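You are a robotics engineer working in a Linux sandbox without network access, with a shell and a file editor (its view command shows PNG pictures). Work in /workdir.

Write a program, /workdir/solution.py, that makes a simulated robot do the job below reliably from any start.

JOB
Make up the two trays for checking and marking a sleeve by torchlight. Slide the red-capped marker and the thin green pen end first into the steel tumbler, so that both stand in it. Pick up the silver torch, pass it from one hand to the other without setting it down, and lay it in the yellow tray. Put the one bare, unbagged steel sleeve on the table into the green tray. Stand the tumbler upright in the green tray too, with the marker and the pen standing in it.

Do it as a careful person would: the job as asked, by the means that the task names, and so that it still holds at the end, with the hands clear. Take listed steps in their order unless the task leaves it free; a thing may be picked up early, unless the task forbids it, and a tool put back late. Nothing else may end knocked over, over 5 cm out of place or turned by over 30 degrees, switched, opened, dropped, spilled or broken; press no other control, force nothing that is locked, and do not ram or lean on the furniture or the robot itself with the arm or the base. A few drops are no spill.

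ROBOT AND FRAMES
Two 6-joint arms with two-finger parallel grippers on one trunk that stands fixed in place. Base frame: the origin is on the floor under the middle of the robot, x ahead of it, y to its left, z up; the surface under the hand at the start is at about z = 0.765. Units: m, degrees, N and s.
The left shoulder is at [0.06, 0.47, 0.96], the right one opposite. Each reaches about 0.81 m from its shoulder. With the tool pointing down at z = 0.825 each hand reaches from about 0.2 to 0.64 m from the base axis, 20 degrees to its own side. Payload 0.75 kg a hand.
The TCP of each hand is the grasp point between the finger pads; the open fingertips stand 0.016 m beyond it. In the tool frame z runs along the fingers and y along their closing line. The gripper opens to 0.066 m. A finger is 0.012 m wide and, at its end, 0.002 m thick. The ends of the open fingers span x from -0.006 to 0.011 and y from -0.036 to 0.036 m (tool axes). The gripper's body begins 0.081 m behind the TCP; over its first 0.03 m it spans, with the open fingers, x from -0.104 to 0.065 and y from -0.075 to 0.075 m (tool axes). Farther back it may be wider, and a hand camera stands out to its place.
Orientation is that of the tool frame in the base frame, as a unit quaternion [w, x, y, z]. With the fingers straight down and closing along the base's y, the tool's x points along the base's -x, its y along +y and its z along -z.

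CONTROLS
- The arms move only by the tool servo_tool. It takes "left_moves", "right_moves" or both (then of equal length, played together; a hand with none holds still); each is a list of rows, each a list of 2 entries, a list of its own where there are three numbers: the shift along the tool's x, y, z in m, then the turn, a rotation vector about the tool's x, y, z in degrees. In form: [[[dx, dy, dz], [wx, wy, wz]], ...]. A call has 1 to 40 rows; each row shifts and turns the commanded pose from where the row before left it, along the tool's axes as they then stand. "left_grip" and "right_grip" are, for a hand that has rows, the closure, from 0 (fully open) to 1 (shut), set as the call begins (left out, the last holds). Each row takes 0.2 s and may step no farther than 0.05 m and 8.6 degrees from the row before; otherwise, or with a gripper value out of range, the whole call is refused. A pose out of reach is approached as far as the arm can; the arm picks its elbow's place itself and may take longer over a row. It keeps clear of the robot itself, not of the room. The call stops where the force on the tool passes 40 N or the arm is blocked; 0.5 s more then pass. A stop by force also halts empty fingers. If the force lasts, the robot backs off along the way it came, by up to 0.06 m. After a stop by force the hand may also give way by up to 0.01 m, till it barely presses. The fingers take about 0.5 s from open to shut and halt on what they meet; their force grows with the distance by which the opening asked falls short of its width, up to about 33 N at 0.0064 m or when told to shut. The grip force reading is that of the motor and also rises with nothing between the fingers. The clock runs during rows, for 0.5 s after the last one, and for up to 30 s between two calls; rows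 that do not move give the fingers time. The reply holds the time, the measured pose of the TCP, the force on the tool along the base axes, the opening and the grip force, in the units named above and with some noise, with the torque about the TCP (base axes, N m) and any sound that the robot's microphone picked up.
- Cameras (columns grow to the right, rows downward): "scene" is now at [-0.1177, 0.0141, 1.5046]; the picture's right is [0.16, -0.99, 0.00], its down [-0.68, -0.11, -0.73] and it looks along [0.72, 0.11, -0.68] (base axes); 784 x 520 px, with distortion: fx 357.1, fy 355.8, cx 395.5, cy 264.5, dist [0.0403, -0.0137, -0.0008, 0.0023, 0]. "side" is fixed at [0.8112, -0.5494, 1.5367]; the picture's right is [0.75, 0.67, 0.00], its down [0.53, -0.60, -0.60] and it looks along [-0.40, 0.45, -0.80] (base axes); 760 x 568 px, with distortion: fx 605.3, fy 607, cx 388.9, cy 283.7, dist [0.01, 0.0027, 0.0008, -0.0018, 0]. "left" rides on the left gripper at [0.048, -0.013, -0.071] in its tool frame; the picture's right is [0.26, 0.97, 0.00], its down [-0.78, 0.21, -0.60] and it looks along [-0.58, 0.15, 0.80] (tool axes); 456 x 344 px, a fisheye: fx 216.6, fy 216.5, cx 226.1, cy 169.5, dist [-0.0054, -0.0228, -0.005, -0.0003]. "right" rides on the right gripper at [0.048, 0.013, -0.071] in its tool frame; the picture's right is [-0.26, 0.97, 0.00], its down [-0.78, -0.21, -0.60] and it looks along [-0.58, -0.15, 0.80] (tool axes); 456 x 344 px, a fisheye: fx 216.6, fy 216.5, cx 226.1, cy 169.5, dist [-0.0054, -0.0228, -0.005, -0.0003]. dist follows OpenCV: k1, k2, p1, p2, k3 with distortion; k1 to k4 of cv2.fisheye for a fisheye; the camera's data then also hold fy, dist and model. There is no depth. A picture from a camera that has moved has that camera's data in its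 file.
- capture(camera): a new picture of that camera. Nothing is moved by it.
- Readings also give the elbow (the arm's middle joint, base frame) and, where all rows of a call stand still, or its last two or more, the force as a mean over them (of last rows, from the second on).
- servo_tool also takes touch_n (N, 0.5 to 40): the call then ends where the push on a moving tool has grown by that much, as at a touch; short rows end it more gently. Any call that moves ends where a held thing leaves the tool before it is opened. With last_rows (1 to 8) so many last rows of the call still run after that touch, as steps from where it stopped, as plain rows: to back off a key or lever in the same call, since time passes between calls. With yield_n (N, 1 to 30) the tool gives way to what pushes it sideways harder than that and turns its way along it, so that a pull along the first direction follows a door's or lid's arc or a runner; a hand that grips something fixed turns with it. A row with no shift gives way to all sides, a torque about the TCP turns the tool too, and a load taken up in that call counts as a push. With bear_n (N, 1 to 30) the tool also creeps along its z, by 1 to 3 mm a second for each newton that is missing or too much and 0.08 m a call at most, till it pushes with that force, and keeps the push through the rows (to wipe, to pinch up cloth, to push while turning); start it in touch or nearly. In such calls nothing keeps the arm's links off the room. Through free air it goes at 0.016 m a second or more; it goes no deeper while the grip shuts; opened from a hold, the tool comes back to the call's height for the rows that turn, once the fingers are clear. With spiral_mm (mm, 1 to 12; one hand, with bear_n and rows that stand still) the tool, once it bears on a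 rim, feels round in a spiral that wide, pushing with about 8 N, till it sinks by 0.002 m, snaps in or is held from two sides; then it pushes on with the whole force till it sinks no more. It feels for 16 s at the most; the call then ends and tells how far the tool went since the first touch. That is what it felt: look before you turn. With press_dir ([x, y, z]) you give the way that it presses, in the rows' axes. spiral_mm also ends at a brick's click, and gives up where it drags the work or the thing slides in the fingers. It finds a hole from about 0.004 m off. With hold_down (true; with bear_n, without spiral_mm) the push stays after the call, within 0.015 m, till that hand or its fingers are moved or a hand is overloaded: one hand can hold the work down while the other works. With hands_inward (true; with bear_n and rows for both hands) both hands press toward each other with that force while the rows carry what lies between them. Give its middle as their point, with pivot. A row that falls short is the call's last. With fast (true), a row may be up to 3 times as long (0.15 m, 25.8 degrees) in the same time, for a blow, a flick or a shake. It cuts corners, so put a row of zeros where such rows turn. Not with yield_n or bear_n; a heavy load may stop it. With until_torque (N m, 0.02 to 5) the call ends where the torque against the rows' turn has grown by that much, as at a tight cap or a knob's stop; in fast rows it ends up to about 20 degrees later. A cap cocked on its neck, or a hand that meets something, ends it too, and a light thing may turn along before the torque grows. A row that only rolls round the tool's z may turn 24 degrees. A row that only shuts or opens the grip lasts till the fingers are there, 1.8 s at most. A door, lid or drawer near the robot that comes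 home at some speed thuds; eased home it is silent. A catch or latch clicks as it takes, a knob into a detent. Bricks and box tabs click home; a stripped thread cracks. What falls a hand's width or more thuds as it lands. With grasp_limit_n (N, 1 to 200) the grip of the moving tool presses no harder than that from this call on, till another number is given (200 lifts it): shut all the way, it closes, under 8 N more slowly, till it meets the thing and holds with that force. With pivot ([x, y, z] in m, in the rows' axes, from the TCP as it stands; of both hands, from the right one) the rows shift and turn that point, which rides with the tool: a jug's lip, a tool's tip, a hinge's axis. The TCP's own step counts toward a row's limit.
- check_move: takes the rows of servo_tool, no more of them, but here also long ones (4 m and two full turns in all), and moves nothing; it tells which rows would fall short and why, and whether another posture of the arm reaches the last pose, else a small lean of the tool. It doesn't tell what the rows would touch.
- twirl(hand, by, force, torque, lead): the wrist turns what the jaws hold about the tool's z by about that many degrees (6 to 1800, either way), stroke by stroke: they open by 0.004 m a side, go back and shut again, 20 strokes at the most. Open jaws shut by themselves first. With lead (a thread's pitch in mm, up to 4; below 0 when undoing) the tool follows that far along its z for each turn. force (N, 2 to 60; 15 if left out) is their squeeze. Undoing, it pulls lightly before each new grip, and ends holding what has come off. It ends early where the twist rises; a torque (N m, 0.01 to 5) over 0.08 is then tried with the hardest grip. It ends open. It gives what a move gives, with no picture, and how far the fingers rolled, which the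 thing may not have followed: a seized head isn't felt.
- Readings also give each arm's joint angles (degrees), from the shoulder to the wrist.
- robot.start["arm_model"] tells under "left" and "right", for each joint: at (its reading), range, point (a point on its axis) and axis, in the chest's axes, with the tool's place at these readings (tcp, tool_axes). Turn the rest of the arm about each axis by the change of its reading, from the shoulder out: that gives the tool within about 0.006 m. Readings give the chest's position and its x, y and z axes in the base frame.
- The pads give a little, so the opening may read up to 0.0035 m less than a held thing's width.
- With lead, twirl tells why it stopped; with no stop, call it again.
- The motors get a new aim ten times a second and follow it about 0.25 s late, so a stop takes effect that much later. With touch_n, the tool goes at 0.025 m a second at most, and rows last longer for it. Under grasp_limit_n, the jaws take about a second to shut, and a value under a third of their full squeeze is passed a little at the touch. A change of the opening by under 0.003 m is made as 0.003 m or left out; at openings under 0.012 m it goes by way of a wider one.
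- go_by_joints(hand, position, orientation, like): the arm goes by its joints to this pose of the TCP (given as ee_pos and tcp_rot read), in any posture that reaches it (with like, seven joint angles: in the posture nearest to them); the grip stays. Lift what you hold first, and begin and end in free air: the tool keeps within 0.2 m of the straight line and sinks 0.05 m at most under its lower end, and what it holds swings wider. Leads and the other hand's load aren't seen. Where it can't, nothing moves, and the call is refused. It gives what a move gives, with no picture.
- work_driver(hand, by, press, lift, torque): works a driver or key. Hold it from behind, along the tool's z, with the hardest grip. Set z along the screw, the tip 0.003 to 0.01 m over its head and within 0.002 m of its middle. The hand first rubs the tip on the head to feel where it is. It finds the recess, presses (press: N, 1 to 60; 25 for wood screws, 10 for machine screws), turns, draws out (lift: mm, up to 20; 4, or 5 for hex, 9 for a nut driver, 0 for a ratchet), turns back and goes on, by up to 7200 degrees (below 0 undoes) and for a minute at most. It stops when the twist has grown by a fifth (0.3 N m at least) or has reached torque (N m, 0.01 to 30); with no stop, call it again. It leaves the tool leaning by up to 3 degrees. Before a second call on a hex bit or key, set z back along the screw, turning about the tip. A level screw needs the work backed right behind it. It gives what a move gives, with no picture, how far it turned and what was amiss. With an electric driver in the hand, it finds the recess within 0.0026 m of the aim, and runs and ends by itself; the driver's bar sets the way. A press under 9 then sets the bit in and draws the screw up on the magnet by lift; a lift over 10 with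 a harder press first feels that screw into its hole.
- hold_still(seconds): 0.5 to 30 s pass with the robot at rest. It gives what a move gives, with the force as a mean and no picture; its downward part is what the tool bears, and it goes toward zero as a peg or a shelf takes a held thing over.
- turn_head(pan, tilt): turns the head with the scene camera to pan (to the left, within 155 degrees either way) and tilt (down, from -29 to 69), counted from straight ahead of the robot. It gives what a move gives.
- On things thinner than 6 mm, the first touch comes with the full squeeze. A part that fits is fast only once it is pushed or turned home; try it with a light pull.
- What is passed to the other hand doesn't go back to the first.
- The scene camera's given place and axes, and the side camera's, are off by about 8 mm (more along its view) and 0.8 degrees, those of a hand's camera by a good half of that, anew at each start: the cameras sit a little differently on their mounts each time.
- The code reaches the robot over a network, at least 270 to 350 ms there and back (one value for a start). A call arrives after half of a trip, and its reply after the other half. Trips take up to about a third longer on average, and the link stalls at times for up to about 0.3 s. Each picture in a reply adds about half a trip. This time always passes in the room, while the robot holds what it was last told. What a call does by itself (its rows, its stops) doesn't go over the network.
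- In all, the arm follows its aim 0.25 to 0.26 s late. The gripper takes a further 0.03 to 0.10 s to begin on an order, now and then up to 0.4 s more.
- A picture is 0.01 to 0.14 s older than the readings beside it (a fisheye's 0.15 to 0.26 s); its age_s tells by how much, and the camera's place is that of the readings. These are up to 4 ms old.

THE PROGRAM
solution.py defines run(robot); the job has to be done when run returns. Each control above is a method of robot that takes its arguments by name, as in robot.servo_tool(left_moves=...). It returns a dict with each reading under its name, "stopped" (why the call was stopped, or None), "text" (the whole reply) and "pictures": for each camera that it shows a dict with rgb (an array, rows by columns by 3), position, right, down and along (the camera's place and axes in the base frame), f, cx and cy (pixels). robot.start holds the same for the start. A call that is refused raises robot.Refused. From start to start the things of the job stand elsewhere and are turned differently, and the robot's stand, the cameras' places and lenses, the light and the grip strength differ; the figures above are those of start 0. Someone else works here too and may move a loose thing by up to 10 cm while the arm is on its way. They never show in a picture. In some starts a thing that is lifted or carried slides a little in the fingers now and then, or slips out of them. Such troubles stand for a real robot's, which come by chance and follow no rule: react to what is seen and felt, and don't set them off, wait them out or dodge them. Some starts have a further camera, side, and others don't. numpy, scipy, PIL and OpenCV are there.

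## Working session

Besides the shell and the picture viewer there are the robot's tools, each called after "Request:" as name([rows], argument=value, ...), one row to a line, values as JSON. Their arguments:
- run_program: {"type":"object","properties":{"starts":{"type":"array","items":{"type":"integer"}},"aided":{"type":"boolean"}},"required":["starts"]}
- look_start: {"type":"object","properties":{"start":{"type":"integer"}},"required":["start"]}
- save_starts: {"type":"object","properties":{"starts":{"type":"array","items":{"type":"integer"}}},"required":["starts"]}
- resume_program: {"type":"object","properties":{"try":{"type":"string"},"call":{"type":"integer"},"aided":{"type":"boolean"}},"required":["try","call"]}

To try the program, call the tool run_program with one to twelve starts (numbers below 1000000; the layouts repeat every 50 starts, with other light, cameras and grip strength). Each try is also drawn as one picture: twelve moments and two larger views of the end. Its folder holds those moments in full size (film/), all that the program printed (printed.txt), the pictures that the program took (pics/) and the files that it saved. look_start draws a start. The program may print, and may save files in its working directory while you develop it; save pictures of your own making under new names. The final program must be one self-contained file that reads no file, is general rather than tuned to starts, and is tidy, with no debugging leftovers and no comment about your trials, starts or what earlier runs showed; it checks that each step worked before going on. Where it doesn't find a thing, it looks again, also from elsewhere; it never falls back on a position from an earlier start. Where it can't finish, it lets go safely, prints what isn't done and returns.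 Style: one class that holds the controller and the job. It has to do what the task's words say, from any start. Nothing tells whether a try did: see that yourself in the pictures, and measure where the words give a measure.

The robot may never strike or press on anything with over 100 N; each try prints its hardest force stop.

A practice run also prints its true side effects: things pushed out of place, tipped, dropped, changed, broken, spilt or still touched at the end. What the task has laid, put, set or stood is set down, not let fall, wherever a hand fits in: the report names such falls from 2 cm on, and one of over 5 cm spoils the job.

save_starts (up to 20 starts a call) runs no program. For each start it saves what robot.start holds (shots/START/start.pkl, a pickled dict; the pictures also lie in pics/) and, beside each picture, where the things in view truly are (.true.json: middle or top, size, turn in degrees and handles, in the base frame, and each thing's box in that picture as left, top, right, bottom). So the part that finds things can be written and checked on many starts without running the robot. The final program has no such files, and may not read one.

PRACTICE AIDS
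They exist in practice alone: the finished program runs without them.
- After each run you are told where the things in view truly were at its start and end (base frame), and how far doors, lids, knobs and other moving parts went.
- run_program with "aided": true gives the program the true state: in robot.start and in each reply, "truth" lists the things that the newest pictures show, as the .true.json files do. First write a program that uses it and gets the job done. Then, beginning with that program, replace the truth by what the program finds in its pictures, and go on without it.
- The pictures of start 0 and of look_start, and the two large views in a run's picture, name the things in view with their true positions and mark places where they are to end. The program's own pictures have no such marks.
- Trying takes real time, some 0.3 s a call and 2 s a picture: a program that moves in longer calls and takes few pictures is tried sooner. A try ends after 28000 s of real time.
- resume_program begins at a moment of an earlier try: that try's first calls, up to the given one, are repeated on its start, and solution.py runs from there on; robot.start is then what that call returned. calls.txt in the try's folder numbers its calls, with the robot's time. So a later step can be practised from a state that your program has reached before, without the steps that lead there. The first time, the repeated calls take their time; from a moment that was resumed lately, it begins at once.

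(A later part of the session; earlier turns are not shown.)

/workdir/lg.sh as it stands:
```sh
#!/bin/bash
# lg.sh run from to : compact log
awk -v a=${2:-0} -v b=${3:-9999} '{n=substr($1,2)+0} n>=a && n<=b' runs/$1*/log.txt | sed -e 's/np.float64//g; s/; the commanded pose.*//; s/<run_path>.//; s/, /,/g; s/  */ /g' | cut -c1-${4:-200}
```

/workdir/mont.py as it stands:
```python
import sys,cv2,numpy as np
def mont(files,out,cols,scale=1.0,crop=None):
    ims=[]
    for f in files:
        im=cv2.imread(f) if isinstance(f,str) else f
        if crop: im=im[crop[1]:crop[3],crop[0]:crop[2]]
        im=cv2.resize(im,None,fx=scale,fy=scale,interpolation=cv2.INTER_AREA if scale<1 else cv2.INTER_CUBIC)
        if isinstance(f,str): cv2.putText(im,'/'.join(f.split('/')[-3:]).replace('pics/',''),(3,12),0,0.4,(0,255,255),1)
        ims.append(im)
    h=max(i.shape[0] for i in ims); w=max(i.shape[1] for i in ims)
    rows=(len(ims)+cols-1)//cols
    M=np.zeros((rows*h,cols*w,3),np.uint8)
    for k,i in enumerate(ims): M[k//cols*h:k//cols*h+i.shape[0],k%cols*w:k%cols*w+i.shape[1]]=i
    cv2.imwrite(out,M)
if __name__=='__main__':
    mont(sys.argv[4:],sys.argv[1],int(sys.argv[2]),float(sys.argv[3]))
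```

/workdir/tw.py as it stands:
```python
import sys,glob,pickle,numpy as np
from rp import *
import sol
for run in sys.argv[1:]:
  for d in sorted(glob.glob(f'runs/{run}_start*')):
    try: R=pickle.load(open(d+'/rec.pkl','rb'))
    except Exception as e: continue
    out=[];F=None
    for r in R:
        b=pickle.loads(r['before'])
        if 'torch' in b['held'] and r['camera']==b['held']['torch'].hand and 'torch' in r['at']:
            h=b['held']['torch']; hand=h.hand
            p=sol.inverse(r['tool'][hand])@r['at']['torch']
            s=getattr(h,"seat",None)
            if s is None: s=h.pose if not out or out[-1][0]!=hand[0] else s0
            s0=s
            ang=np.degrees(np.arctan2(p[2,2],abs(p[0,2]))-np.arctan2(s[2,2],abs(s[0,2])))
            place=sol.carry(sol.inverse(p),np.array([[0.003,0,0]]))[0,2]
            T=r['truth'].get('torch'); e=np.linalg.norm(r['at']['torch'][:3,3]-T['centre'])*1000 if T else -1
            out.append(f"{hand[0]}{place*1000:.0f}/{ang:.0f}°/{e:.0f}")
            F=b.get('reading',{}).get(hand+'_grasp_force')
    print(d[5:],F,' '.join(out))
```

```bash
cd /workdir; cat runs/023_start89/printed.txt; grep -n "=====\|RECOVER" runs/023_start89/log.txt; ./lg.sh 023_start89 30 110 170 | grep -v "tray\|torch\|sleeve\|slide\|plan_pick" | head -90
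```

```text
Not done: the pen is not seen in the tumbler.
9:[4] ===== marker 75 24 10.0
62:[26] ===== pen 209 31 84.0
273:[99] ===== torch 474 59 246.5
362:[139] ===== sleeve 663 68 349.7
432:[163] ===== tumbler 769 77 399.3
[30] travel left [0.285,0.127,0.842] err [1.0,-0.7,-3.2] [0.2,0.2,0.1] q [-61.0,32.0,89.0,8.0,76.0,21.0] F [8.8,-15.5,-5.0] w 0.0656 0.1
[31] LOOK left ('pen',) d [3.7,3.2,-0.6] e [-0.6,0.5,-0.3]
[31] marker MISS [] est-true [15.0,9.6,-2.3] tilt 101
[31] pen ok [(0.71,1.0,0.4)] est-true [5.4,-3.0,0.0] tilt 0
[32] grip left 0.036 -> 0.0356 0.0 F [10.8,-15.9,-4.1]
[33] travel left [0.326,0.074,0.842] err [-1.1,-0.4,2.0] [-0.4,0.0,-0.3] q [-61.0,50.0,56.0,11.0,98.0,22.0] F [-10.7,20.5,0.6] w 0.0356 0.0
[36] pressed left [0.323,0.104,0.779] err [0.2,0.2,0.7] [-0.0,-0.2,-0.1] q [-60.0,50.0,70.0,12.0,85.0,21.0] F [0.9,-3.9,6.6] w 0.0352 0.0
[37] grip left 0 -> 0.0079 29.1 F [0.9,-1.9,5.0]
[39] LOOK left () d [4.5,3.0,-0.3] e [-0.7,0.8,-0.5]
[39] marker MISS [] est-true [14.4,9.8,-2.3] tilt 101
[39] pen ok [(0.64,0.62,1.6),(0.65,0.62,1.2)] est-true [5.3,-0.5,-1.3] tilt 4 held [44.6,0.1,39.1] axis [-0.876,-0.0,-0.483]
[40] travel left [0.509,0.281,0.959] err [-2.3,1.7,2.9] [-0.2,-0.1,0.0] q [-4.0,18.0,105.0,-69.0,60.0,110.0] F [-6.2,1.8,3.7] w 0.0079 29.1
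[41] LOOK left ('tumbler','pen') d [4.3,3.1,2.0] e [-0.7,-0.7,0.3]
[41] marker ok [] 4.96 est-true [7.6,7.5,-2.4] tilt 101
[41] tumbler ok [(0.68,0.98,1.8)] est-true [2.3,2.7,-0.5] tilt 0
[41] pen ok [(0.59,0.62,1.6),(0.6,0.62,1.2)] est-true [4.2,0.9,-1.0] tilt 89 held [44.5,0.1,39.3] axis [-0.872,-0.001,-0.489]
[42] travel left [0.634,0.266,1.045] err [-0.1,0.9,-1.8] [0.3,0.2,-0.1] q [-3.0,38.0,61.0,-70.0,72.0,92.0] F [-18.8,2.2,-0.5] w 0.0079 29.3
[43] GONE? tumbler False 0.0 []
[45] pressed left [0.629,0.26,0.895] err [0.5,-2.2,0.3] [-0.2,-0.2,0.0] q [-4.0,49.0,72.0,-79.0,66.0,114.0] F [-2.3,0.5,5.0] w 0.0078 28.9
[46] grip left 0.036 -> 0.0357 0.1 F [-6.9,1.2,1.0]
[48] travel left [0.28,0.47,1.06] err [-2.9,-0.4,7.6] [-0.4,-1.5,-0.0] q [-1.0,-28.0,115.0,1.0,91.0,-1.0] F [11.7,-0.7,4.5] w 0.0357 0.1
[49] grip left 0.066 -> 0.0658 0.1 F [-2.1,0.6,-2.3]
[50] LOOK scene ('pen','tumbler') d [-21.4,-4.6,10.7] e [-0.3,-0.7,0.7]
[50] marker ok [] 3.55 est-true [9.8,5.0,-2.4] tilt 102
[50] tumbler ok [(0.69,1.0,0.8)] est-true [3.5,1.2,-0.5] tilt 0
[50] pen MISS [(0.1,1.0,1.0)] 0.0 est-true [10.8,-6.5,7.6] tilt 86
[51] travel left [0.478,0.277,0.96] err [1.1,2.6,-6.4] [0.1,0.6,0.4] q [-25.0,22.0,80.0,1.0,79.0,-1.0] F [-14.3,7.7,-1.2] w 0.0658 0.0
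[52] LOOK left ('tumbler','pen') d [1.7,2.0,3.5] e [-0.7,0.0,-0.0]
[52] marker ok [] 3.58 est-true [8.0,5.3,-2.3] tilt 102
[52] tumbler ok [(0.68,1.0,1.2)] est-true [4.8,0.5,-0.5] tilt 0
[52] pen MISS [] 0.0 est-true [7.0,-12.5,6.4] tilt 86
[53] travel left [0.438,0.237,0.88] err [0.1,-1.0,1.5] [0.1,0.1,-0.1] q [-32.0,24.0,92.0,1.0,64.0,-8.0] F [1.0,-0.1,5.9] w 0.0658 0.1
[54] LOOK left ('tumbler','pen') d [0.3,2.5,1.3] e [-0.5,0.1,0.2]
[54] marker ok [] 2.54 est-true [7.1,5.1,-2.3] tilt 102
[54] tumbler ok [(0.54,1.0,1.5)] est-true [3.9,0.4,-0.5] tilt 0
[54] pen MISS [] 0.0 est-true [6.0,-12.7,6.4] tilt 86
[55] travel left [0.28,0.47,1.06] err [-1.0,-0.5,2.1] [-0.1,-0.7,-0.3] q [-1.0,-27.0,116.0,0.0,91.0,-0.0] F [12.3,-0.8,3.4] w 0.0658 0.0
[56] LOOK scene ('pen',) d [-21.4,-3.9,11.2] e [-0.4,-0.7,0.7]
[56] marker ok [] 3.49 est-true [8.1,3.1,-1.5] tilt 102
[56] tumbler ok [(0.69,1.0,0.6)] est-true [3.8,0.5,-0.5] tilt 0
[56] pen MISS [] 0.0 est-true [5.9,-12.5,6.4] tilt 86
[58] LOOK scene ('pen',) d [-21.2,-1.9,11.3] e [-0.3,-0.8,0.8]
[58] marker ok [] 4.05 est-true [8.2,3.1,-1.5] tilt 102
[58] tumbler ok [(0.68,1.0,0.4)] est-true [3.9,0.5,-0.5] tilt 0
[58] pen MISS [(0.12,0.69,0.5),(-0.03,0.74,1.3)] 0.63 est-true [3.5,-7.0,0.0] tilt 86
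[60] LOOK scene ('pen',) d [-23.0,-4.9,13.5] e [-0.5,-0.9,0.5]
[60] marker ok [] 3.75 est-true [8.3,3.1,-1.5] tilt 102
[60] tumbler ok [(0.67,1.0,0.4)] est-true [4.0,0.5,-0.5] tilt 0
[60] pen MISS [] 0.05 est-true [3.6,-7.0,0.0] tilt 86
[61] travel left [0.278,0.159,1.01] err [3.2,0.5,-1.4] [-0.2,0.6,0.2] q [-55.0,5.0,94.0,-0.0,81.0,0.0] F [-6.5,10.2,-2.0] w 0.0658 0.0
[62] LOOK left ('pen',) d [1.0,2.0,0.3] e [-0.4,0.5,0.0]
[62] marker MISS [] est-true [8.0,3.1,-1.5] tilt 102
[62] pen MISS [] est-true [3.3,-7.1,0.0] tilt 86
[63] travel left [0.404,0.309,1.01] err [-1.8,0.1,-0.4] [0.4,-0.0,0.0] q [-26.0,4.0,94.0,1.0,82.0,-1.0] F [15.1,-8.7,2.9] w 0.0658 0.0
[64] LOOK left ('pen',) d [-0.8,2.5,3.4] e [-0.7,0.2,-0.2]
[64] marker MISS [] est-true [8.5,2.6,-1.5] tilt 102
[64] pen MISS [] est-true [3.8,-7.5,0.0] tilt 86
[65] travel left [0.439,0.503,1.01] err [0.0,-2.2,-2.8] [-0.0,0.3,-0.3] q [4.0,5.0,94.0,1.0,81.0,-1.0] F [-11.4,-1.6,-1.9] w 0.0658 0.0
[66] LOOK left ('pen',) d [-0.8,2.9,4.3] e [-1.0,-0.1,-0.3]
[66] marker MISS [] est-true [8.5,2.5,-1.5] tilt 102
[66] pen MISS [(0.0,0.07,0.0)] est-true [3.8,-7.6,0.0] tilt 86
[67] travel left [0.28,0.47,1.06] err [0.8,1.8,4.6] [-0.2,-1.0,0.9] q [-1.0,-27.0,116.0,1.0,90.0,-2.0] F [12.3,2.5,3.7] w 0.0658 0.1
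[68] travel right [0.278,-0.159,1.01] err [1.6,-0.3,-4.9] [0.3,2.0,-0.3] q [54.0,5.0,94.0,2.0,82.0,-1.0] F [-7.5,-11.1,-3.8] w 0.066 0.1
[69] LOOK right ('pen',) d [0.0,-0.0,0.0] e [0.0,-0.0,0.0]
[69] marker MISS [] est-true [8.5,2.5,-1.5] tilt 102
[69] pen MISS [] est-true [3.8,-7.6,0.0] tilt 86
[70] travel right [0.404,-0.309,1.01] err [1.7,1.6,2.3] [-0.1,-0.5,0.2] q [25.0,5.0,93.0,-0.0,82.0,0.0] F [13.4,7.3,2.8] w 0.066 0.0
[71] LOOK right ('pen',) d [0.0,0.0,0.0] e [0.0,-0.0,-0.0]
[71] marker MISS [] est-true [8.5,2.5,-1.5] tilt 102
[71] pen MISS [] est-true [3.8,-7.6,0.0] tilt 86
[72] travel right [0.439,-0.503,1.01] err [-0.1,0.8,0.1] [-0.0,-0.1,0.3] q [-5.0,4.0,94.0,0.0,81.0,-0.0] F [10.7,-0.1,0.1] w 0.066 0.1
[73] LOOK right ('pen',) d [0.0,0.0,0.0] e [-0.0,-0.0,0.0]
[73] marker MISS [] est-true [8.5,2.5,-1.5] tilt 102
[73] pen MISS [(0.14,1.0,0.3),(0.13,1.0,3.6),(0.1,1.0,0.9),(-0.03,1.0,1.1)] est-true [3.8,-7.6,0.0] tilt 86
[74] travel right [0.28,-0.47,1.06] err [-0.9,0.2,4.8] [0.1,-0.9,-0.5] q [-0.0,-27.0,115.0,0.0,91.0,0.0] F [11.1,-1.5,4.8] w 0.066 0.0
[76] LOOK scene ('pen','tumbler') d [-24.0,-5.2,12.6] e [-0.4,-0.8,0.7]
[76] marker ok [] 3.9 est-true [8.7,2.4,-1.5] tilt 102
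[76] tumbler ok [(0.7,1.0,0.3)] est-true [4.4,-0.2,-0.5] tilt 0
[76] pen MISS [] 0.0 est-true [4.0,-7.7,0.0] tilt 86
[77] travel left [0.476,0.275,0.96] err [2.4,-0.3,-5.3] [0.1,0.3,-0.4] q [-26.0,23.0,79.0,1.0,79.0,-1.0] F [-13.3,8.0,-1.3] w 0.0658 0.0
[78] LOOK left ('tumbler','pen') d [1.4,2.1,3.8] e [-0.9,0.0,0.1]
[78] marker ok [] 2.76 est-true [9.9,3.0,-1.5] tilt 102
[78] tumbler ok [(0.7,1.0,1.6)] est-true [5.6,0.4,-0.5] tilt 0
[78] pen MISS [] 0.01 est-true [5.2,-7.1,0.0] tilt 86
[79] travel left [0.436,0.235,0.88] err [0.1,-0.8,0.5] [-0.1,0.0,0.2] q [-33.0,24.0,92.0,1.0,64.0,-8.0] F [2.2,0.0,6.5] w 0.0658 0.0
[80] LOOK left ('tumbler','pen') d [0.9,1.5,2.3] e [-0.8,0.1,0.6]
[80] marker ok [] 2.41 est-true [10.7,3.2,-1.5] tilt 102
[80] tumbler ok [(0.56,1.0,1.5)] est-true [6.4,0.6,-0.5] tilt 0
[80] pen MISS [] 0.0 est-true [6.0,-6.9,0.0] tilt 86
[81] travel left [0.28,0.47,1.06] err [-0.7,0.2,3.2] [0.3,-0.5,-0.3] q [-1.0,-27.0,115.0,1.0,91.0,-0.0] F [12.4,-1.7,3.1] w 0.0658 0.1
```

```bash
cd /workdir; ./lg.sh 023_start79 8 26 210 | grep -v "tray\|torch\|sleeve"; ls runs/023_start79/ | head -30; python3 mont.py v/a.png 2 0.8 runs/023_start79/o0{07,14,17,19}_right.jpg 2>&1 | tail -1
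```

```text
[8] travel right [0.336,-0.21,0.844] err [-0.4,-0.0,0.7] [-0.5,-0.2,-0.2] q [30.0,11.0,132.0,72.0,32.0,72.0] F [2.9,3.0,5.8] w 0.066 0.0
[9] LOOK right ('marker',) d [3.8,-1.9,-2.5] e [-0.6,-2.3,1.3]
[9] marker ok [(0.61,1.0,1.4)] est-true [5.5,1.4,0.0] tilt 0
[9] pen ok [(0.45,0.5,0.8)] est-true [2.4,2.0,0.0] tilt 0
[9] plan_pick right marker tumbler (2.9,'gap',0.044,'z',[0.06,0.3,-0.95],'x',[0.2,0.93,0.31])
[10] slide right [0.335,-0.201,0.815] err [-0.7,-1.0,0.5] [0.4,-0.0,0.1] q [38.0,15.0,124.0,25.0,30.0,122.0] F [-8.9,-8.6,1.1] w 0.0439 0.0
[11] slide right [0.337,-0.19,0.779] err [5.5,3.9,2.8] [0.7,-0.9,-0.4] q [40.0,22.0,121.0,28.0,24.0,119.0] F [-1.3,-1.1,3.3] w 0.0439 0.0
[11] pressed right [0.337,-0.191,0.782] err [5.7,4.8,-0.1] [0.7,-0.9,-0.4] q [40.0,22.0,121.0,28.0,24.0,119.0] F [-1.3,-1.1,3.3] w 0.0439 0.0
[12] grip right 0 -> 0.0157 28.1 F [-6.3,-3.2,5.4]
[13] slide right [0.339,-0.185,0.83] err [-2.1,-3.6,-2.4] [-0.5,0.4,0.2] q [40.0,15.0,121.0,21.0,33.0,128.0] F [-1.5,-1.0,-10.6] w 0.0156 27.9
[14] LOOK right () d [3.7,0.1,-1.0] e [0.3,-1.6,2.0]
[14] marker MISS [(0.25,0.47,5.1),(0.67,0.73,4.1)] est-true [13.2,47.6,9.6] tilt 137 held [44.4,-0.0,22.8] axis [-0.951,0.0,-0.309]
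[16] travel right [0.466,-0.119,0.918] err [0.1,-1.7,-2.4] [-0.5,0.2,0.1] q [23.0,30.0,96.0,76.0,57.0,-113.0] F [-11.9,-4.5,2.3] w 0.0155 27.7
[17] LOOK right ('tumbler','marker') d [3.4,-0.6,-0.4] e [-0.4,-2.6,0.5]
[17] marker MISS [(0.13,0.46,4.0),(0.6,0.72,4.5)] est-true [4.5,-21.2,-44.2] tilt 116 held [44.4,-0.0,22.8] axis [-0.951,0.0,-0.309]
[17] tumbler ok [(0.72,0.95,1.4)] est-true [1.4,-2.2,-0.5] tilt 0
[18] travel right [0.426,-0.079,0.998] err [0.2,-0.8,-3.0] [0.1,0.1,-0.1] q [35.0,20.0,85.0,41.0,57.0,-70.0] F [-1.1,-1.0,-9.4] w 0.0155 28.1
[19] LOOK right ('tumbler','marker') d [3.1,-0.6,2.7] e [0.6,-2.3,1.1]
[19] marker MISS [(0.17,0.46,5.1),(0.53,0.74,4.2)] est-true [3.8,-36.0,-33.7] tilt 129 held [44.4,-0.0,22.8] axis [-0.951,0.0,-0.309]
[19] tumbler ok [(0.77,0.91,1.0)] est-true [0.7,-2.0,-0.5] tilt 0
[19] RECOVER the right hand does not see the marker and the tumbler as it expects
[20] slide right [0.426,-0.081,1.024] err [-1.0,0.5,0.2] [0.1,-0.1,-0.0] q [35.0,19.0,82.0,39.0,60.0,-66.0] F [-2.0,-1.2,-9.5] w 0.0155 28.6
[21] travel right [0.28,-0.47,1.06] err [-1.2,-0.1,7.1] [0.1,-1.2,-0.1] q [0.0,-27.0,115.0,-0.0,92.0,3.0] F [11.7,1.4,5.2] w 0.0155 28.0
[22] LOOK scene ('tumbler',) d [-9.2,0.6,8.1] e [0.1,-0.3,-0.7]
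[22] tumbler ok [(0.68,1.0,1.0)] est-true [2.0,0.7,-0.5] tilt 0
[22] pen ok [(0.48,1.0,0.3)] est-true [1.3,1.1,0.0] tilt 0
[23] SWUNG? marker True [0.91,-0.26,-0.31] [0.243,-0.447,1.074] {'name': 'marker pen','centre': [0.282,-0.469,1.047],'size': [0.135,0.02,0.018],'yaw': 1.0,'tilt': 143,'foot_top_z': [1.028,1.065]}
[24] travel right [0.426,-0.45,0.838] err [-0.2,1.1,-5.4] [-0.1,0.4,0.1] q [3.0,17.0,114.0,-0.0,50.0,6.0] F [-4.6,-1.5,4.1] w 0.0155 28.2
[25] slide right [0.426,-0.45,0.788] err [-1.0,-0.7,4.3] [0.0,0.4,-0.0] q [3.0,22.0,116.0,-0.0,43.0,6.0] F [0.6,0.6,17.3] w 0.0156 27.7
[26] slide right [0.426,-0.45,0.787] err [0.4,-0.8,2.2] [0.0,-0.4,0.1] q [3.0,23.0,117.0,-0.0,42.0,6.0] F [-1.5,-1.6,21.6] w 0.0157 27.6
calls.txt
film
film.png
log.txt
o004_scene.jpg
o005_scene.jpg
o007_right.jpg
o009_right.jpg
o014_right.jpg
o017_right.jpg
o019_right.jpg
o022_scene.jpg
o023_scene.jpg
o035_scene.jpg
o037_right.jpg
o039_right.jpg
o046_right.jpg
o048_right.jpg
o050_right.jpg
o057_scene.jpg
o058_scene.jpg
o060_right.jpg
o062_right.jpg
o070_right.jpg
o072_right.jpg
o074_right.jpg
o082_scene.jpg
o084_right.jpg
o086_scene.jpg
o088_left.jpg
```

View /workdir/v/a.png

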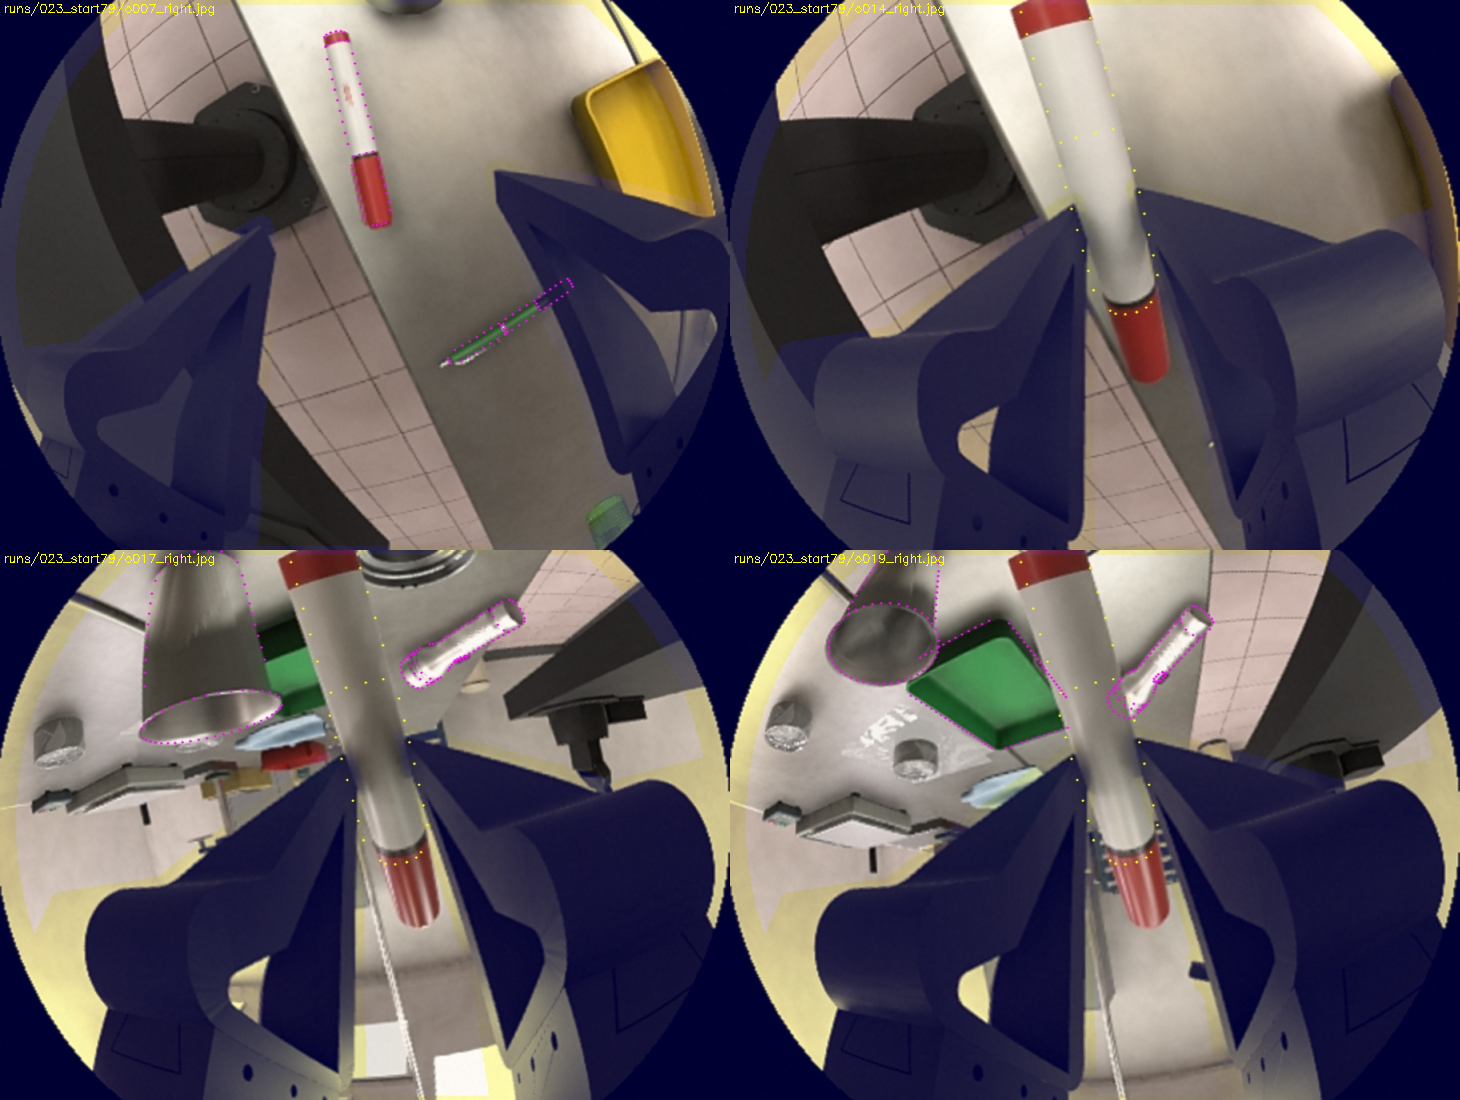

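```bash
cd /workdir; ./lg.sh 023_start79 86 125 200 | grep -v "marker\|sleeve\|pen\|tumbler\|green"; ./lg.sh 023_start79 176 192 180 | grep -v "torch\|sleeve\|tray ok"
```

```text
[86] LOOK scene ('torch','yellow tray') d [-13.3,-0.1,4.7] e [-0.0,-0.7,-0.5]
[86] yellow tray ok [(0.8,1.0,0.8)] 
[86] torch ok [(0.43,1.0,0.3)] est-true [3.0,5.2,-3.3] tilt 0
[86] plan_pick left torch other hand (1.12,'gap',0.052,'z',[0.03,0.04,-1.0],'x',[0.6,0.8,0.05])
[86] plan_pick left torch other hand (1.12,'gap',0.052,'z',[0.03,0.04,-1.0],'x',[0.6,0.8,0.05])
[87] travel left [0.368,0.163,0.935] err [2.1,-1.4,-8.0] [-0.1,1.6,0.1] q [-46.0,20.0,89.0,2.0,73.0,81.0] F [-13.0,14.0,-3.3] w 0.066 0.0
[88] LOOK left ('torch',) d [-2.6,2.0,3.2] e [2.6,-2.4,2.6]
[88] torch ok [(0.49,1.0,1.8)] est-true [2.1,3.6,-3.3] tilt 0
[88] plan_pick left torch other hand (0.28,'gap',0.052,'z',[0.03,0.04,-1.0],'x',[0.59,0.81,0.05])
[89] travel left [0.37,0.165,0.85] err [-1.6,-0.3,3.7] [-0.2,-0.1,0.2] q [-44.0,25.0,97.0,-0.0,58.0,83.0] F [2.8,-2.8,7.1] w 0.066 0.1
[90] LOOK left ('torch',) d [0.7,3.2,2.7] e [1.8,-1.1,2.5]
[90] torch ok [(0.45,0.98,1.5)] est-true [1.1,1.3,-3.3] tilt 0
[90] plan_pick left torch other hand (0.15,'gap',0.052,'z',[0.03,0.04,-1.0],'x',[0.58,0.81,0.05])
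[91] slide left [0.369,0.164,0.82] err [0.9,-0.2,-1.9] [-0.2,0.2,-0.1] q [-45.0,29.0,98.0,1.0,53.0,82.0] F [4.1,-1.5,6.3] w 0.052 0.0
[92] slide left [0.37,0.165,0.785] err [-0.5,-0.9,-0.1] [-0.1,-0.2,0.2] q [-45.0,32.0,99.0,2.0,48.0,81.0] F [4.1,-2.6,6.9] w 0.052 0.1
[92] pressed left [0.37,0.165,0.785] err [-0.5,-0.9,-0.1] [-0.1,-0.2,0.2] q [-45.0,32.0,99.0,2.0,48.0,81.0] F [4.1,-2.6,6.9] w 0.052 0.1
[93] grip left 0 -> 0.026 27.7 F [-4.5,3.6,6.2]
[94] slide left [0.37,0.164,0.835] err [-1.7,2.4,-6.3] [0.7,0.6,-0.1] q [-45.0,28.0,98.0,1.0,56.0,82.0] F [-1.9,0.2,-12.8] w 0.026 27.6
[95] LOOK left () d [0.8,2.9,2.7] e [1.7,-1.2,2.4]
[95] torch ok [(0.43,0.78,1.4),(0.6,0.86,4.1)] est-true [0.9,-0.1,-0.4] tilt 1 held [-11.6,0.5,-2.8] axis [1.0,0.004,0.01]
[96] travel left [0.348,-0.123,0.839] err [-1.2,0.6,1.4] [0.4,-0.2,-0.1] q [-54.0,50.0,78.0,-104.0,32.0,34.0] F [-9.5,15.5,6.6] w 0.026 28.4
[97] LOOK left () d [-10.2,-3.0,1.6] e [0.2,2.3,-0.8]
[97] torch ok [(0.49,0.76,2.2),(0.57,0.84,4.1)] est-true [-10.1,-4.2,4.5] tilt 64 held [-10.0,-0.0,-5.3] axis [1.0,-0.002,-0.017]
[97] plan_pick right torch yellow tray (5.8,'gap',0.042,'z',[-0.23,0.72,-0.65],'x',[-0.97,-0.15,0.18])
[98] travel right [0.359,-0.166,0.925] err [1.4,0.8,-4.2] [-0.3,0.6,0.2] q [25.0,17.0,109.0,57.0,65.0,-9.0] F [-11.2,-6.9,2.5] w 0.0659 0.0
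[99] LOOK right ('torch',) d [-0.1,-0.7,1.7] e [0.5,-2.8,0.0]
[99] torch ok [(0.54,0.89,3.0)] est-true [0.9,-2.6,3.3] tilt 64 held [-10.0,-0.0,-5.3] axis [1.0,-0.002,-0.017]
[99] plan_pick right torch yellow tray (5.05,'gap',0.042,'z',[-0.25,0.71,-0.65],'x',[-0.97,-0.18,0.18])
[100] grip right 0.042 -> 0.0419 0.1 F [-14.1,-5.9,1.4]
[101] travel right [0.412,-0.168,0.888] err [-1.3,-0.7,-0.6] [-0.1,0.1,-0.2] q [22.0,29.0,98.0,56.0,67.0,-12.0] F [-15.6,-4.1,1.3] w 0.0419 0.0
[102] slide right [0.403,-0.143,0.865] err [0.7,-0.2,0.8] [0.0,-0.1,0.1] q [25.0,32.0,98.0,58.0,64.0,-14.0] F [-12.5,-5.9,4.1] w 0.0419 0.2
[103] slide right [0.394,-0.118,0.842] err [-0.4,-0.1,0.8] [0.0,-0.1,0.1] q [28.0,35.0,97.0,61.0,60.0,-15.0] F [-10.9,-7.0,4.7] w 0.0419 0.0
[103] pressed right [0.394,-0.118,0.842] err [-0.4,-0.1,0.8] [0.0,-0.1,0.1] q [28.0,35.0,97.0,61.0,60.0,-15.0] F [-10.9,-7.0,4.7] w 0.0419 0.0
[104] grip right 0 -> 0.0279 27.9 F [-14.8,-9.5,3.8]
[105] grip left 0.066 -> 0.066 0.0 F [-7.1,9.3,3.8]
[106] slide left [0.358,-0.06,0.868] err [2.8,0.1,-0.7] [-0.2,-0.2,0.0] q [-49.0,39.0,94.0,-107.0,37.0,42.0] F [10.5,-15.7,-9.7] w 0.066 0.0
[107] travel left [0.28,0.47,1.06] err [-4.4,0.5,8.3] [-0.4,-1.3,0.1] q [1.0,-29.0,116.0,-2.0,91.0,4.0] F [11.3,-0.3,3.6] w 0.066 0.1
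[108] LOOK right () d [0.9,-0.9,2.0] e [0.4,-2.7,0.1]
[108] torch ok [(0.65,0.46,0.8),(0.63,0.48,0.4)] est-true [2.1,-5.0,4.7] tilt 64 held [24.6,-0.2,4.9] axis [0.977,-0.002,0.215]
[109] travel right [0.452,-0.357,0.854] err [-2.3,-2.2,3.7] [0.1,0.4,-0.2] q [-6.0,28.0,108.0,55.0,68.0,43.0] F [-12.4,-1.6,7.3] w 0.0255 28.2
[110] LOOK right ('yellow tray','torch') d [-0.5,-1.6,1.0] e [-0.5,-2.6,0.3]
[110] yellow tray MISS [(0.42,0.7,0.8),(0.37,0.59,0.8),(0.27,0.74,0.3),(0.11,0.67,0.9)] est-true [7.9,-3.8,0.5] tilt 0
[110] torch MISS [(-0.07,0.45,0.8),(0.5,0.34,2.9)] est-true [-4.7,-6.8,24.2] tilt 95 held [24.6,-0.2,4.9] axis [0.977,-0.002,0.215]
[111] travel right [0.572,-0.317,0.854] err [-4.5,2.6,-8.2] [-0.1,0.5,1.5] q [6.0,41.0,75.0,34.0,65.0,73.0] F [-21.2,-4.1,1.8] w 0.0234 27.4
[112] LOOK right ('yellow tray','torch') d [1.2,-1.5,3.0] e [-0.1,-2.3,1.0]
[112] yellow tray MISS [(-0.16,0.42,0.0),(0.27,0.21,0.1),(0.26,0.21,0.3),(0.24,0.27,2.1)] est-true [-68.1,-37.8,-0.5] tilt 0
[112] torch MISS [(0.19,0.43,0.5),(0.36,0.42,2.1)] est-true [-0.4,-9.9,14.7] tilt 98 held [24.6,-0.2,4.9] axis [0.977,-0.002,0.215]
[112] RECOVER the right hand does not see the torch and the yellow tray as it expects
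[113] slide right [0.568,-0.314,0.946] err [2.8,-1.2,-4.4] [-0.3,0.7,-1.1] q [6.0,35.0,67.0,30.0,77.0,83.0] F [-1.4,0.8,-11.7] w 0.0231 27.9
[114] travel right [0.28,-0.47,1.06] err [-3.7,0.2,6.8] [0.3,-2.0,-0.5] q [-0.0,-28.0,115.0,0.0,92.0,2.0] F [11.9,0.3,3.4] w 0.0231 28.3
[115] LOOK scene ('yellow tray',) d [-14.2,-0.3,3.3] e [-0.0,-0.8,-0.6]
[115] yellow tray ok [(-0.26,1.0,0.7),(0.81,1.0,2.6),(0.81,1.0,2.5),(0.81,1.0,0.2)] 
[116] SWUNG? torch True [-0.31,-0.01,-0.95] [0.258,-0.481,1.04] {'name': 'torch','centre': [0.253,-0.468,1.046],'size': [0.167,0.044,0.044],'yaw': -156.0,'tilt': 99,'foot_top_z': [0.957,1.134],'handle
[117] travel right [0.388,-0.45,0.926] err [-2.3,0.6,-6.6] [0.1,0.9,0.1] q [4.0,1.0,116.0,0.0,64.0,6.0] F [-1.3,-1.0,3.8] w 0.0231 28.0
[118] slide right [0.388,-0.45,0.876] err [1.7,0.7,1.3] [0.2,0.1,-0.0] q [4.0,6.0,120.0,0.0,55.0,6.0] F [2.7,1.7,4.8] w 0.0231 28.5
[119] slide right [0.408,-0.45,0.869] err [-0.4,0.4,0.8] [0.0,-0.1,0.1] q [3.0,10.0,116.0,-0.0,55.0,5.0] F [-13.8,0.2,2.6] w 0.0231 28.1
[120] slide right [0.439,-0.45,0.848] err [1.1,-1.1,1.1] [-0.3,-0.4,0.2] q [3.0,17.0,111.0,-0.0,53.0,5.0] F [-12.5,-0.6,4.6] w 0.0222 27.9
[121] slide right [0.462,-0.45,0.818] err [-1.3,0.3,-1.2] [0.0,0.2,0.2] q [3.0,24.0,106.0,-0.0,51.0,5.0] F [-13.5,-1.6,3.8] w 0.0218 27.7
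[122] slide right [0.474,-0.45,0.778] err [-0.8,-0.3,5.1] [0.0,0.1,-0.0] q [3.0,30.0,104.0,-0.0,47.0,5.0] F [-24.2,-2.5,17.3] w 0.0217 27.9
[123] pressed right [0.474,-0.45,0.781] err [-0.8,-0.2,2.2] [0.0,0.1,0.1] q [3.0,30.0,104.0,-0.0,47.0,5.0] F [-13.6,-1.3,8.8] w 0.0217 28.2
[123] RECOVER the torch has not come down where it should
[124] grip right 0.042 -> 0.0413 0.2 F [-12.7,-2.6,6.4]
[125] slide right [0.473,-0.453,0.833] err [-0.5,2.4,-2.3] [0.4,0.3,0.0] q [3.0,24.0,103.0,0.0,55.0,5.0] F [-2.4,-0.5,-9.7] w 0.0417 0.1
[176] LOOK left ('tumbler',) d [7.0,0.5,-3.2] e [-0.5,0.3,1.3]
[176] marker ok [] 4.33 est-true [-2.1,-0.2,-2.2] tilt 78
[176] tumbler ok [(0.62,1.0,1.3)] est-true [4.6,1.1,-0.5] tilt 0
[176] pen MISS [] 0.46 est-true [6.0,5.8,-2.4] tilt 105
[176] plan_pick left tumbler green tray (6.87,'gap',0.026,'z',[0.53,-0.41,-0.74],'x',[-0.67,0.33,-0.67])
[177] travel left [0.495,-0.037,0.942] err [0.3,0.2,0.5] [-0.3,0.5,0.0] q [-52.0,40.0,61.0,14.0,39.0,-30.0] F [-15.4,21.5,-1.7] w 0.066 0.0
[178] LOOK left ('tumbler',) d [8.0,1.4,-3.3] e [-0.5,0.1,1.8]
[178] marker ok [] 9.72 est-true [-1.9,0.2,-2.2] tilt 78
[178] tumbler ok [(0.66,0.97,0.5)] est-true [4.9,1.4,-0.5] tilt 0
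[178] pen ok [] 3.91 est-true [3.0,6.1,-0.4] tilt 105
[178] plan_pick left tumbler green tray (6.75,'gap',0.026,'z',[0.53,-0.42,-0.74],'x',[-0.67,0.33,-0.67])
[179] grip left 0.026 -> 0.026 0.1 F [-2.7,4.6,3.1]
[180] travel left [0.533,0.005,0.905] err [-1.4,-1.2,-0.0] [-0.0,0.0,-0.3] q [-47.0,40.0,68.0,10.0,30.0,-22.0] F [-15.7,17.1,1.3] w 0.026 0.1
[181] slide left [0.552,-0.009,0.88] err [-0.1,0.3,-1.5] [0.2,0.1,-0.1] q [-46.0,48.0,59.0,9.0,32.0,-21.0] F [-19.8,19.6,0.5] w 0.026 0.0
[182] slide left [0.57,-0.024,0.854] err [1.2,0.9,-0.0] [0.1,-0.1,0.1] q [-46.0,56.0,48.0,8.0,34.0,-20.0] F [-23.4,24.4,0.6] w 0.026 0.1
[182] pressed left [0.57,-0.024,0.854] err [1.2,0.9,-0.0] [0.1,-0.1,0.1] q [-46.0,56.0,48.0,8.0,34.0,-20.0] F [-23.4,24.4,0.6] w 0.026 0.1
[183] grip left 0 -> 0.0062 28.1 F [-11.1,10.5,4.0]
[184] slide left [0.571,-0.024,0.904] err [-0.7,2.3,-16.6] [1.3,0.7,-0.2] q [-46.0,54.0,45.0,7.0,41.0,-18.0] F [-1.4,2.1,-10.8] w 0.006 28.1
[185] slide left [0.571,-0.024,0.904] err [0.6,-0.1,1.8] [-0.2,0.2,0.5] q [-46.0,53.0,44.0,7.0,41.0,-19.0] F [-2.6,2.3,-10.5] w 0.006 27.8
[186] LOOK left () d [6.7,2.1,-3.5] e [-0.5,0.3,1.8]
[186] marker ok [] 1.15 est-true [-23.5,-8.2,-4.7] tilt 95
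[186] tumbler ok [(0.76,0.46,2.4),(0.79,0.46,1.1)] est-true [4.1,4.1,-2.4] tilt 2 held [65.2,-18.9,67.4] axis [-0.648,-0.137,-0.749]
[186] pen MISS [] 1.59 est-true [-20.4,29.7,4.1] tilt 99
[187] travel left [0.56,0.162,0.914] err [10.2,-185.5,-3.4] [5.7,-22.4,-79.4] q [-46.0,52.0,44.0,7.0,41.0,-19.0] F [-3.4,3.9,1.5] w 0.006 28.0
[187] RECOVER the left hand was stopped in row 3 (left hand): the force on the tool passed its limit at 40 N (the readings are from after the stop)
[188] travel left [0.28,0.47,1.06] err [-1.4,-1.8,2.0] [-0.1,-1.2,-0.1] q [-1.0,-28.0,117.0,-1.0,91.0,2.0] F [13.6,-1.1,4.5] w 0.006 28.1
[189] LOOK scene ('green tray',) d [-14.3,-0.4,4.3] e [-0.2,-0.7,-0.4]
[189] marker MISS [] est-true [-15.4,-22.0,10.3] tilt 99
[189] pen MISS [] est-true [-21.0,10.6,31.8] tilt 84
[190] travel left [0.454,0.186,0.914] err [-1.4,2.7,-7.2] [0.1,0.8,0.0] q [-23.0,17.0,108.0,-54.0,42.0,80.0] F [-12.3,6.1,0.6] w 0.0059 28.0
[191] LOOK left ('green tray','tumbler') d [1.0,0.8,0.8] e [0.5,1.2,1.2]
[191] marker ok [] 1.3 est-true [-2.4,-2.7,0.7] tilt 97
[191] tumbler ok [(0.58,0.45,2.6),(0.52,0.48,1.4)] est-true [2.3,4.4,2.9] tilt 1 held [64.9,-18.8,68.0] axis [-0.645,-0.136,-0.752]
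[191] pen ok [] 2.59 est-true [1.3,-1.4,5.7] tilt 93
[192] travel left [0.576,0.192,0.914] err [-0.9,0.2,-1.0] [-0.1,0.4,-0.3] q [-19.0,32.0,82.0,-44.0,42.0,60.0] F [-19.9,6.6,0.5] w 0.0059 27.8
```

```bash
cd /workdir; python3 tw.py 023 | cut -c1-220
```

```text
023_start77 33.0 l14/0°/4 l14/-0°/1 r-24/-1°/4 r-23/-3°/7
023_start78 33.1 l17/-0°/3 l13/-1°/7 r-20/-0°/4 r-21/-1°/7
023_start79 27.5 l15/1°/1 l13/-1°/12 r-22/-2°/7 r-22/-2°/26 r-22/-2°/18 r16/1°/10 r17/1°/7
023_start80 33.0 l14/1°/3 l14/1°/7 r-20/0°/6 r-18/-2°/7
023_start81 30.9 l13/0°/3 l18/0°/5 r-20/-3°/5 r-20/-2°/6
023_start82 19.4 l13/2°/2 l20/5°/3 r-21/2°/8 r-23/-1°/11
023_start83 25.7 l12/0°/4 l14/2°/4 r-23/1°/5 r-23/0°/6
023_start85 32.9 l13/0°/4 l13/1°/3 r-22/-3°/3 r-22/-3°/7
023_start86 23.3 l11/0°/7 l13/1°/2 r-29/4°/6 r-24/-0°/5
023_start87 32.8 l14/0°/4 l14/0°/7 r-13/-2°/4 r-12/-3°/9
023_start88 32.5 l11/0°/1 l11/1°/4 r-25/-1°/4 r-24/-1°/6
023_start89 29.0 l15/2°/3 l14/-1°/8 r-23/2°/6 r-21/1°/7
```

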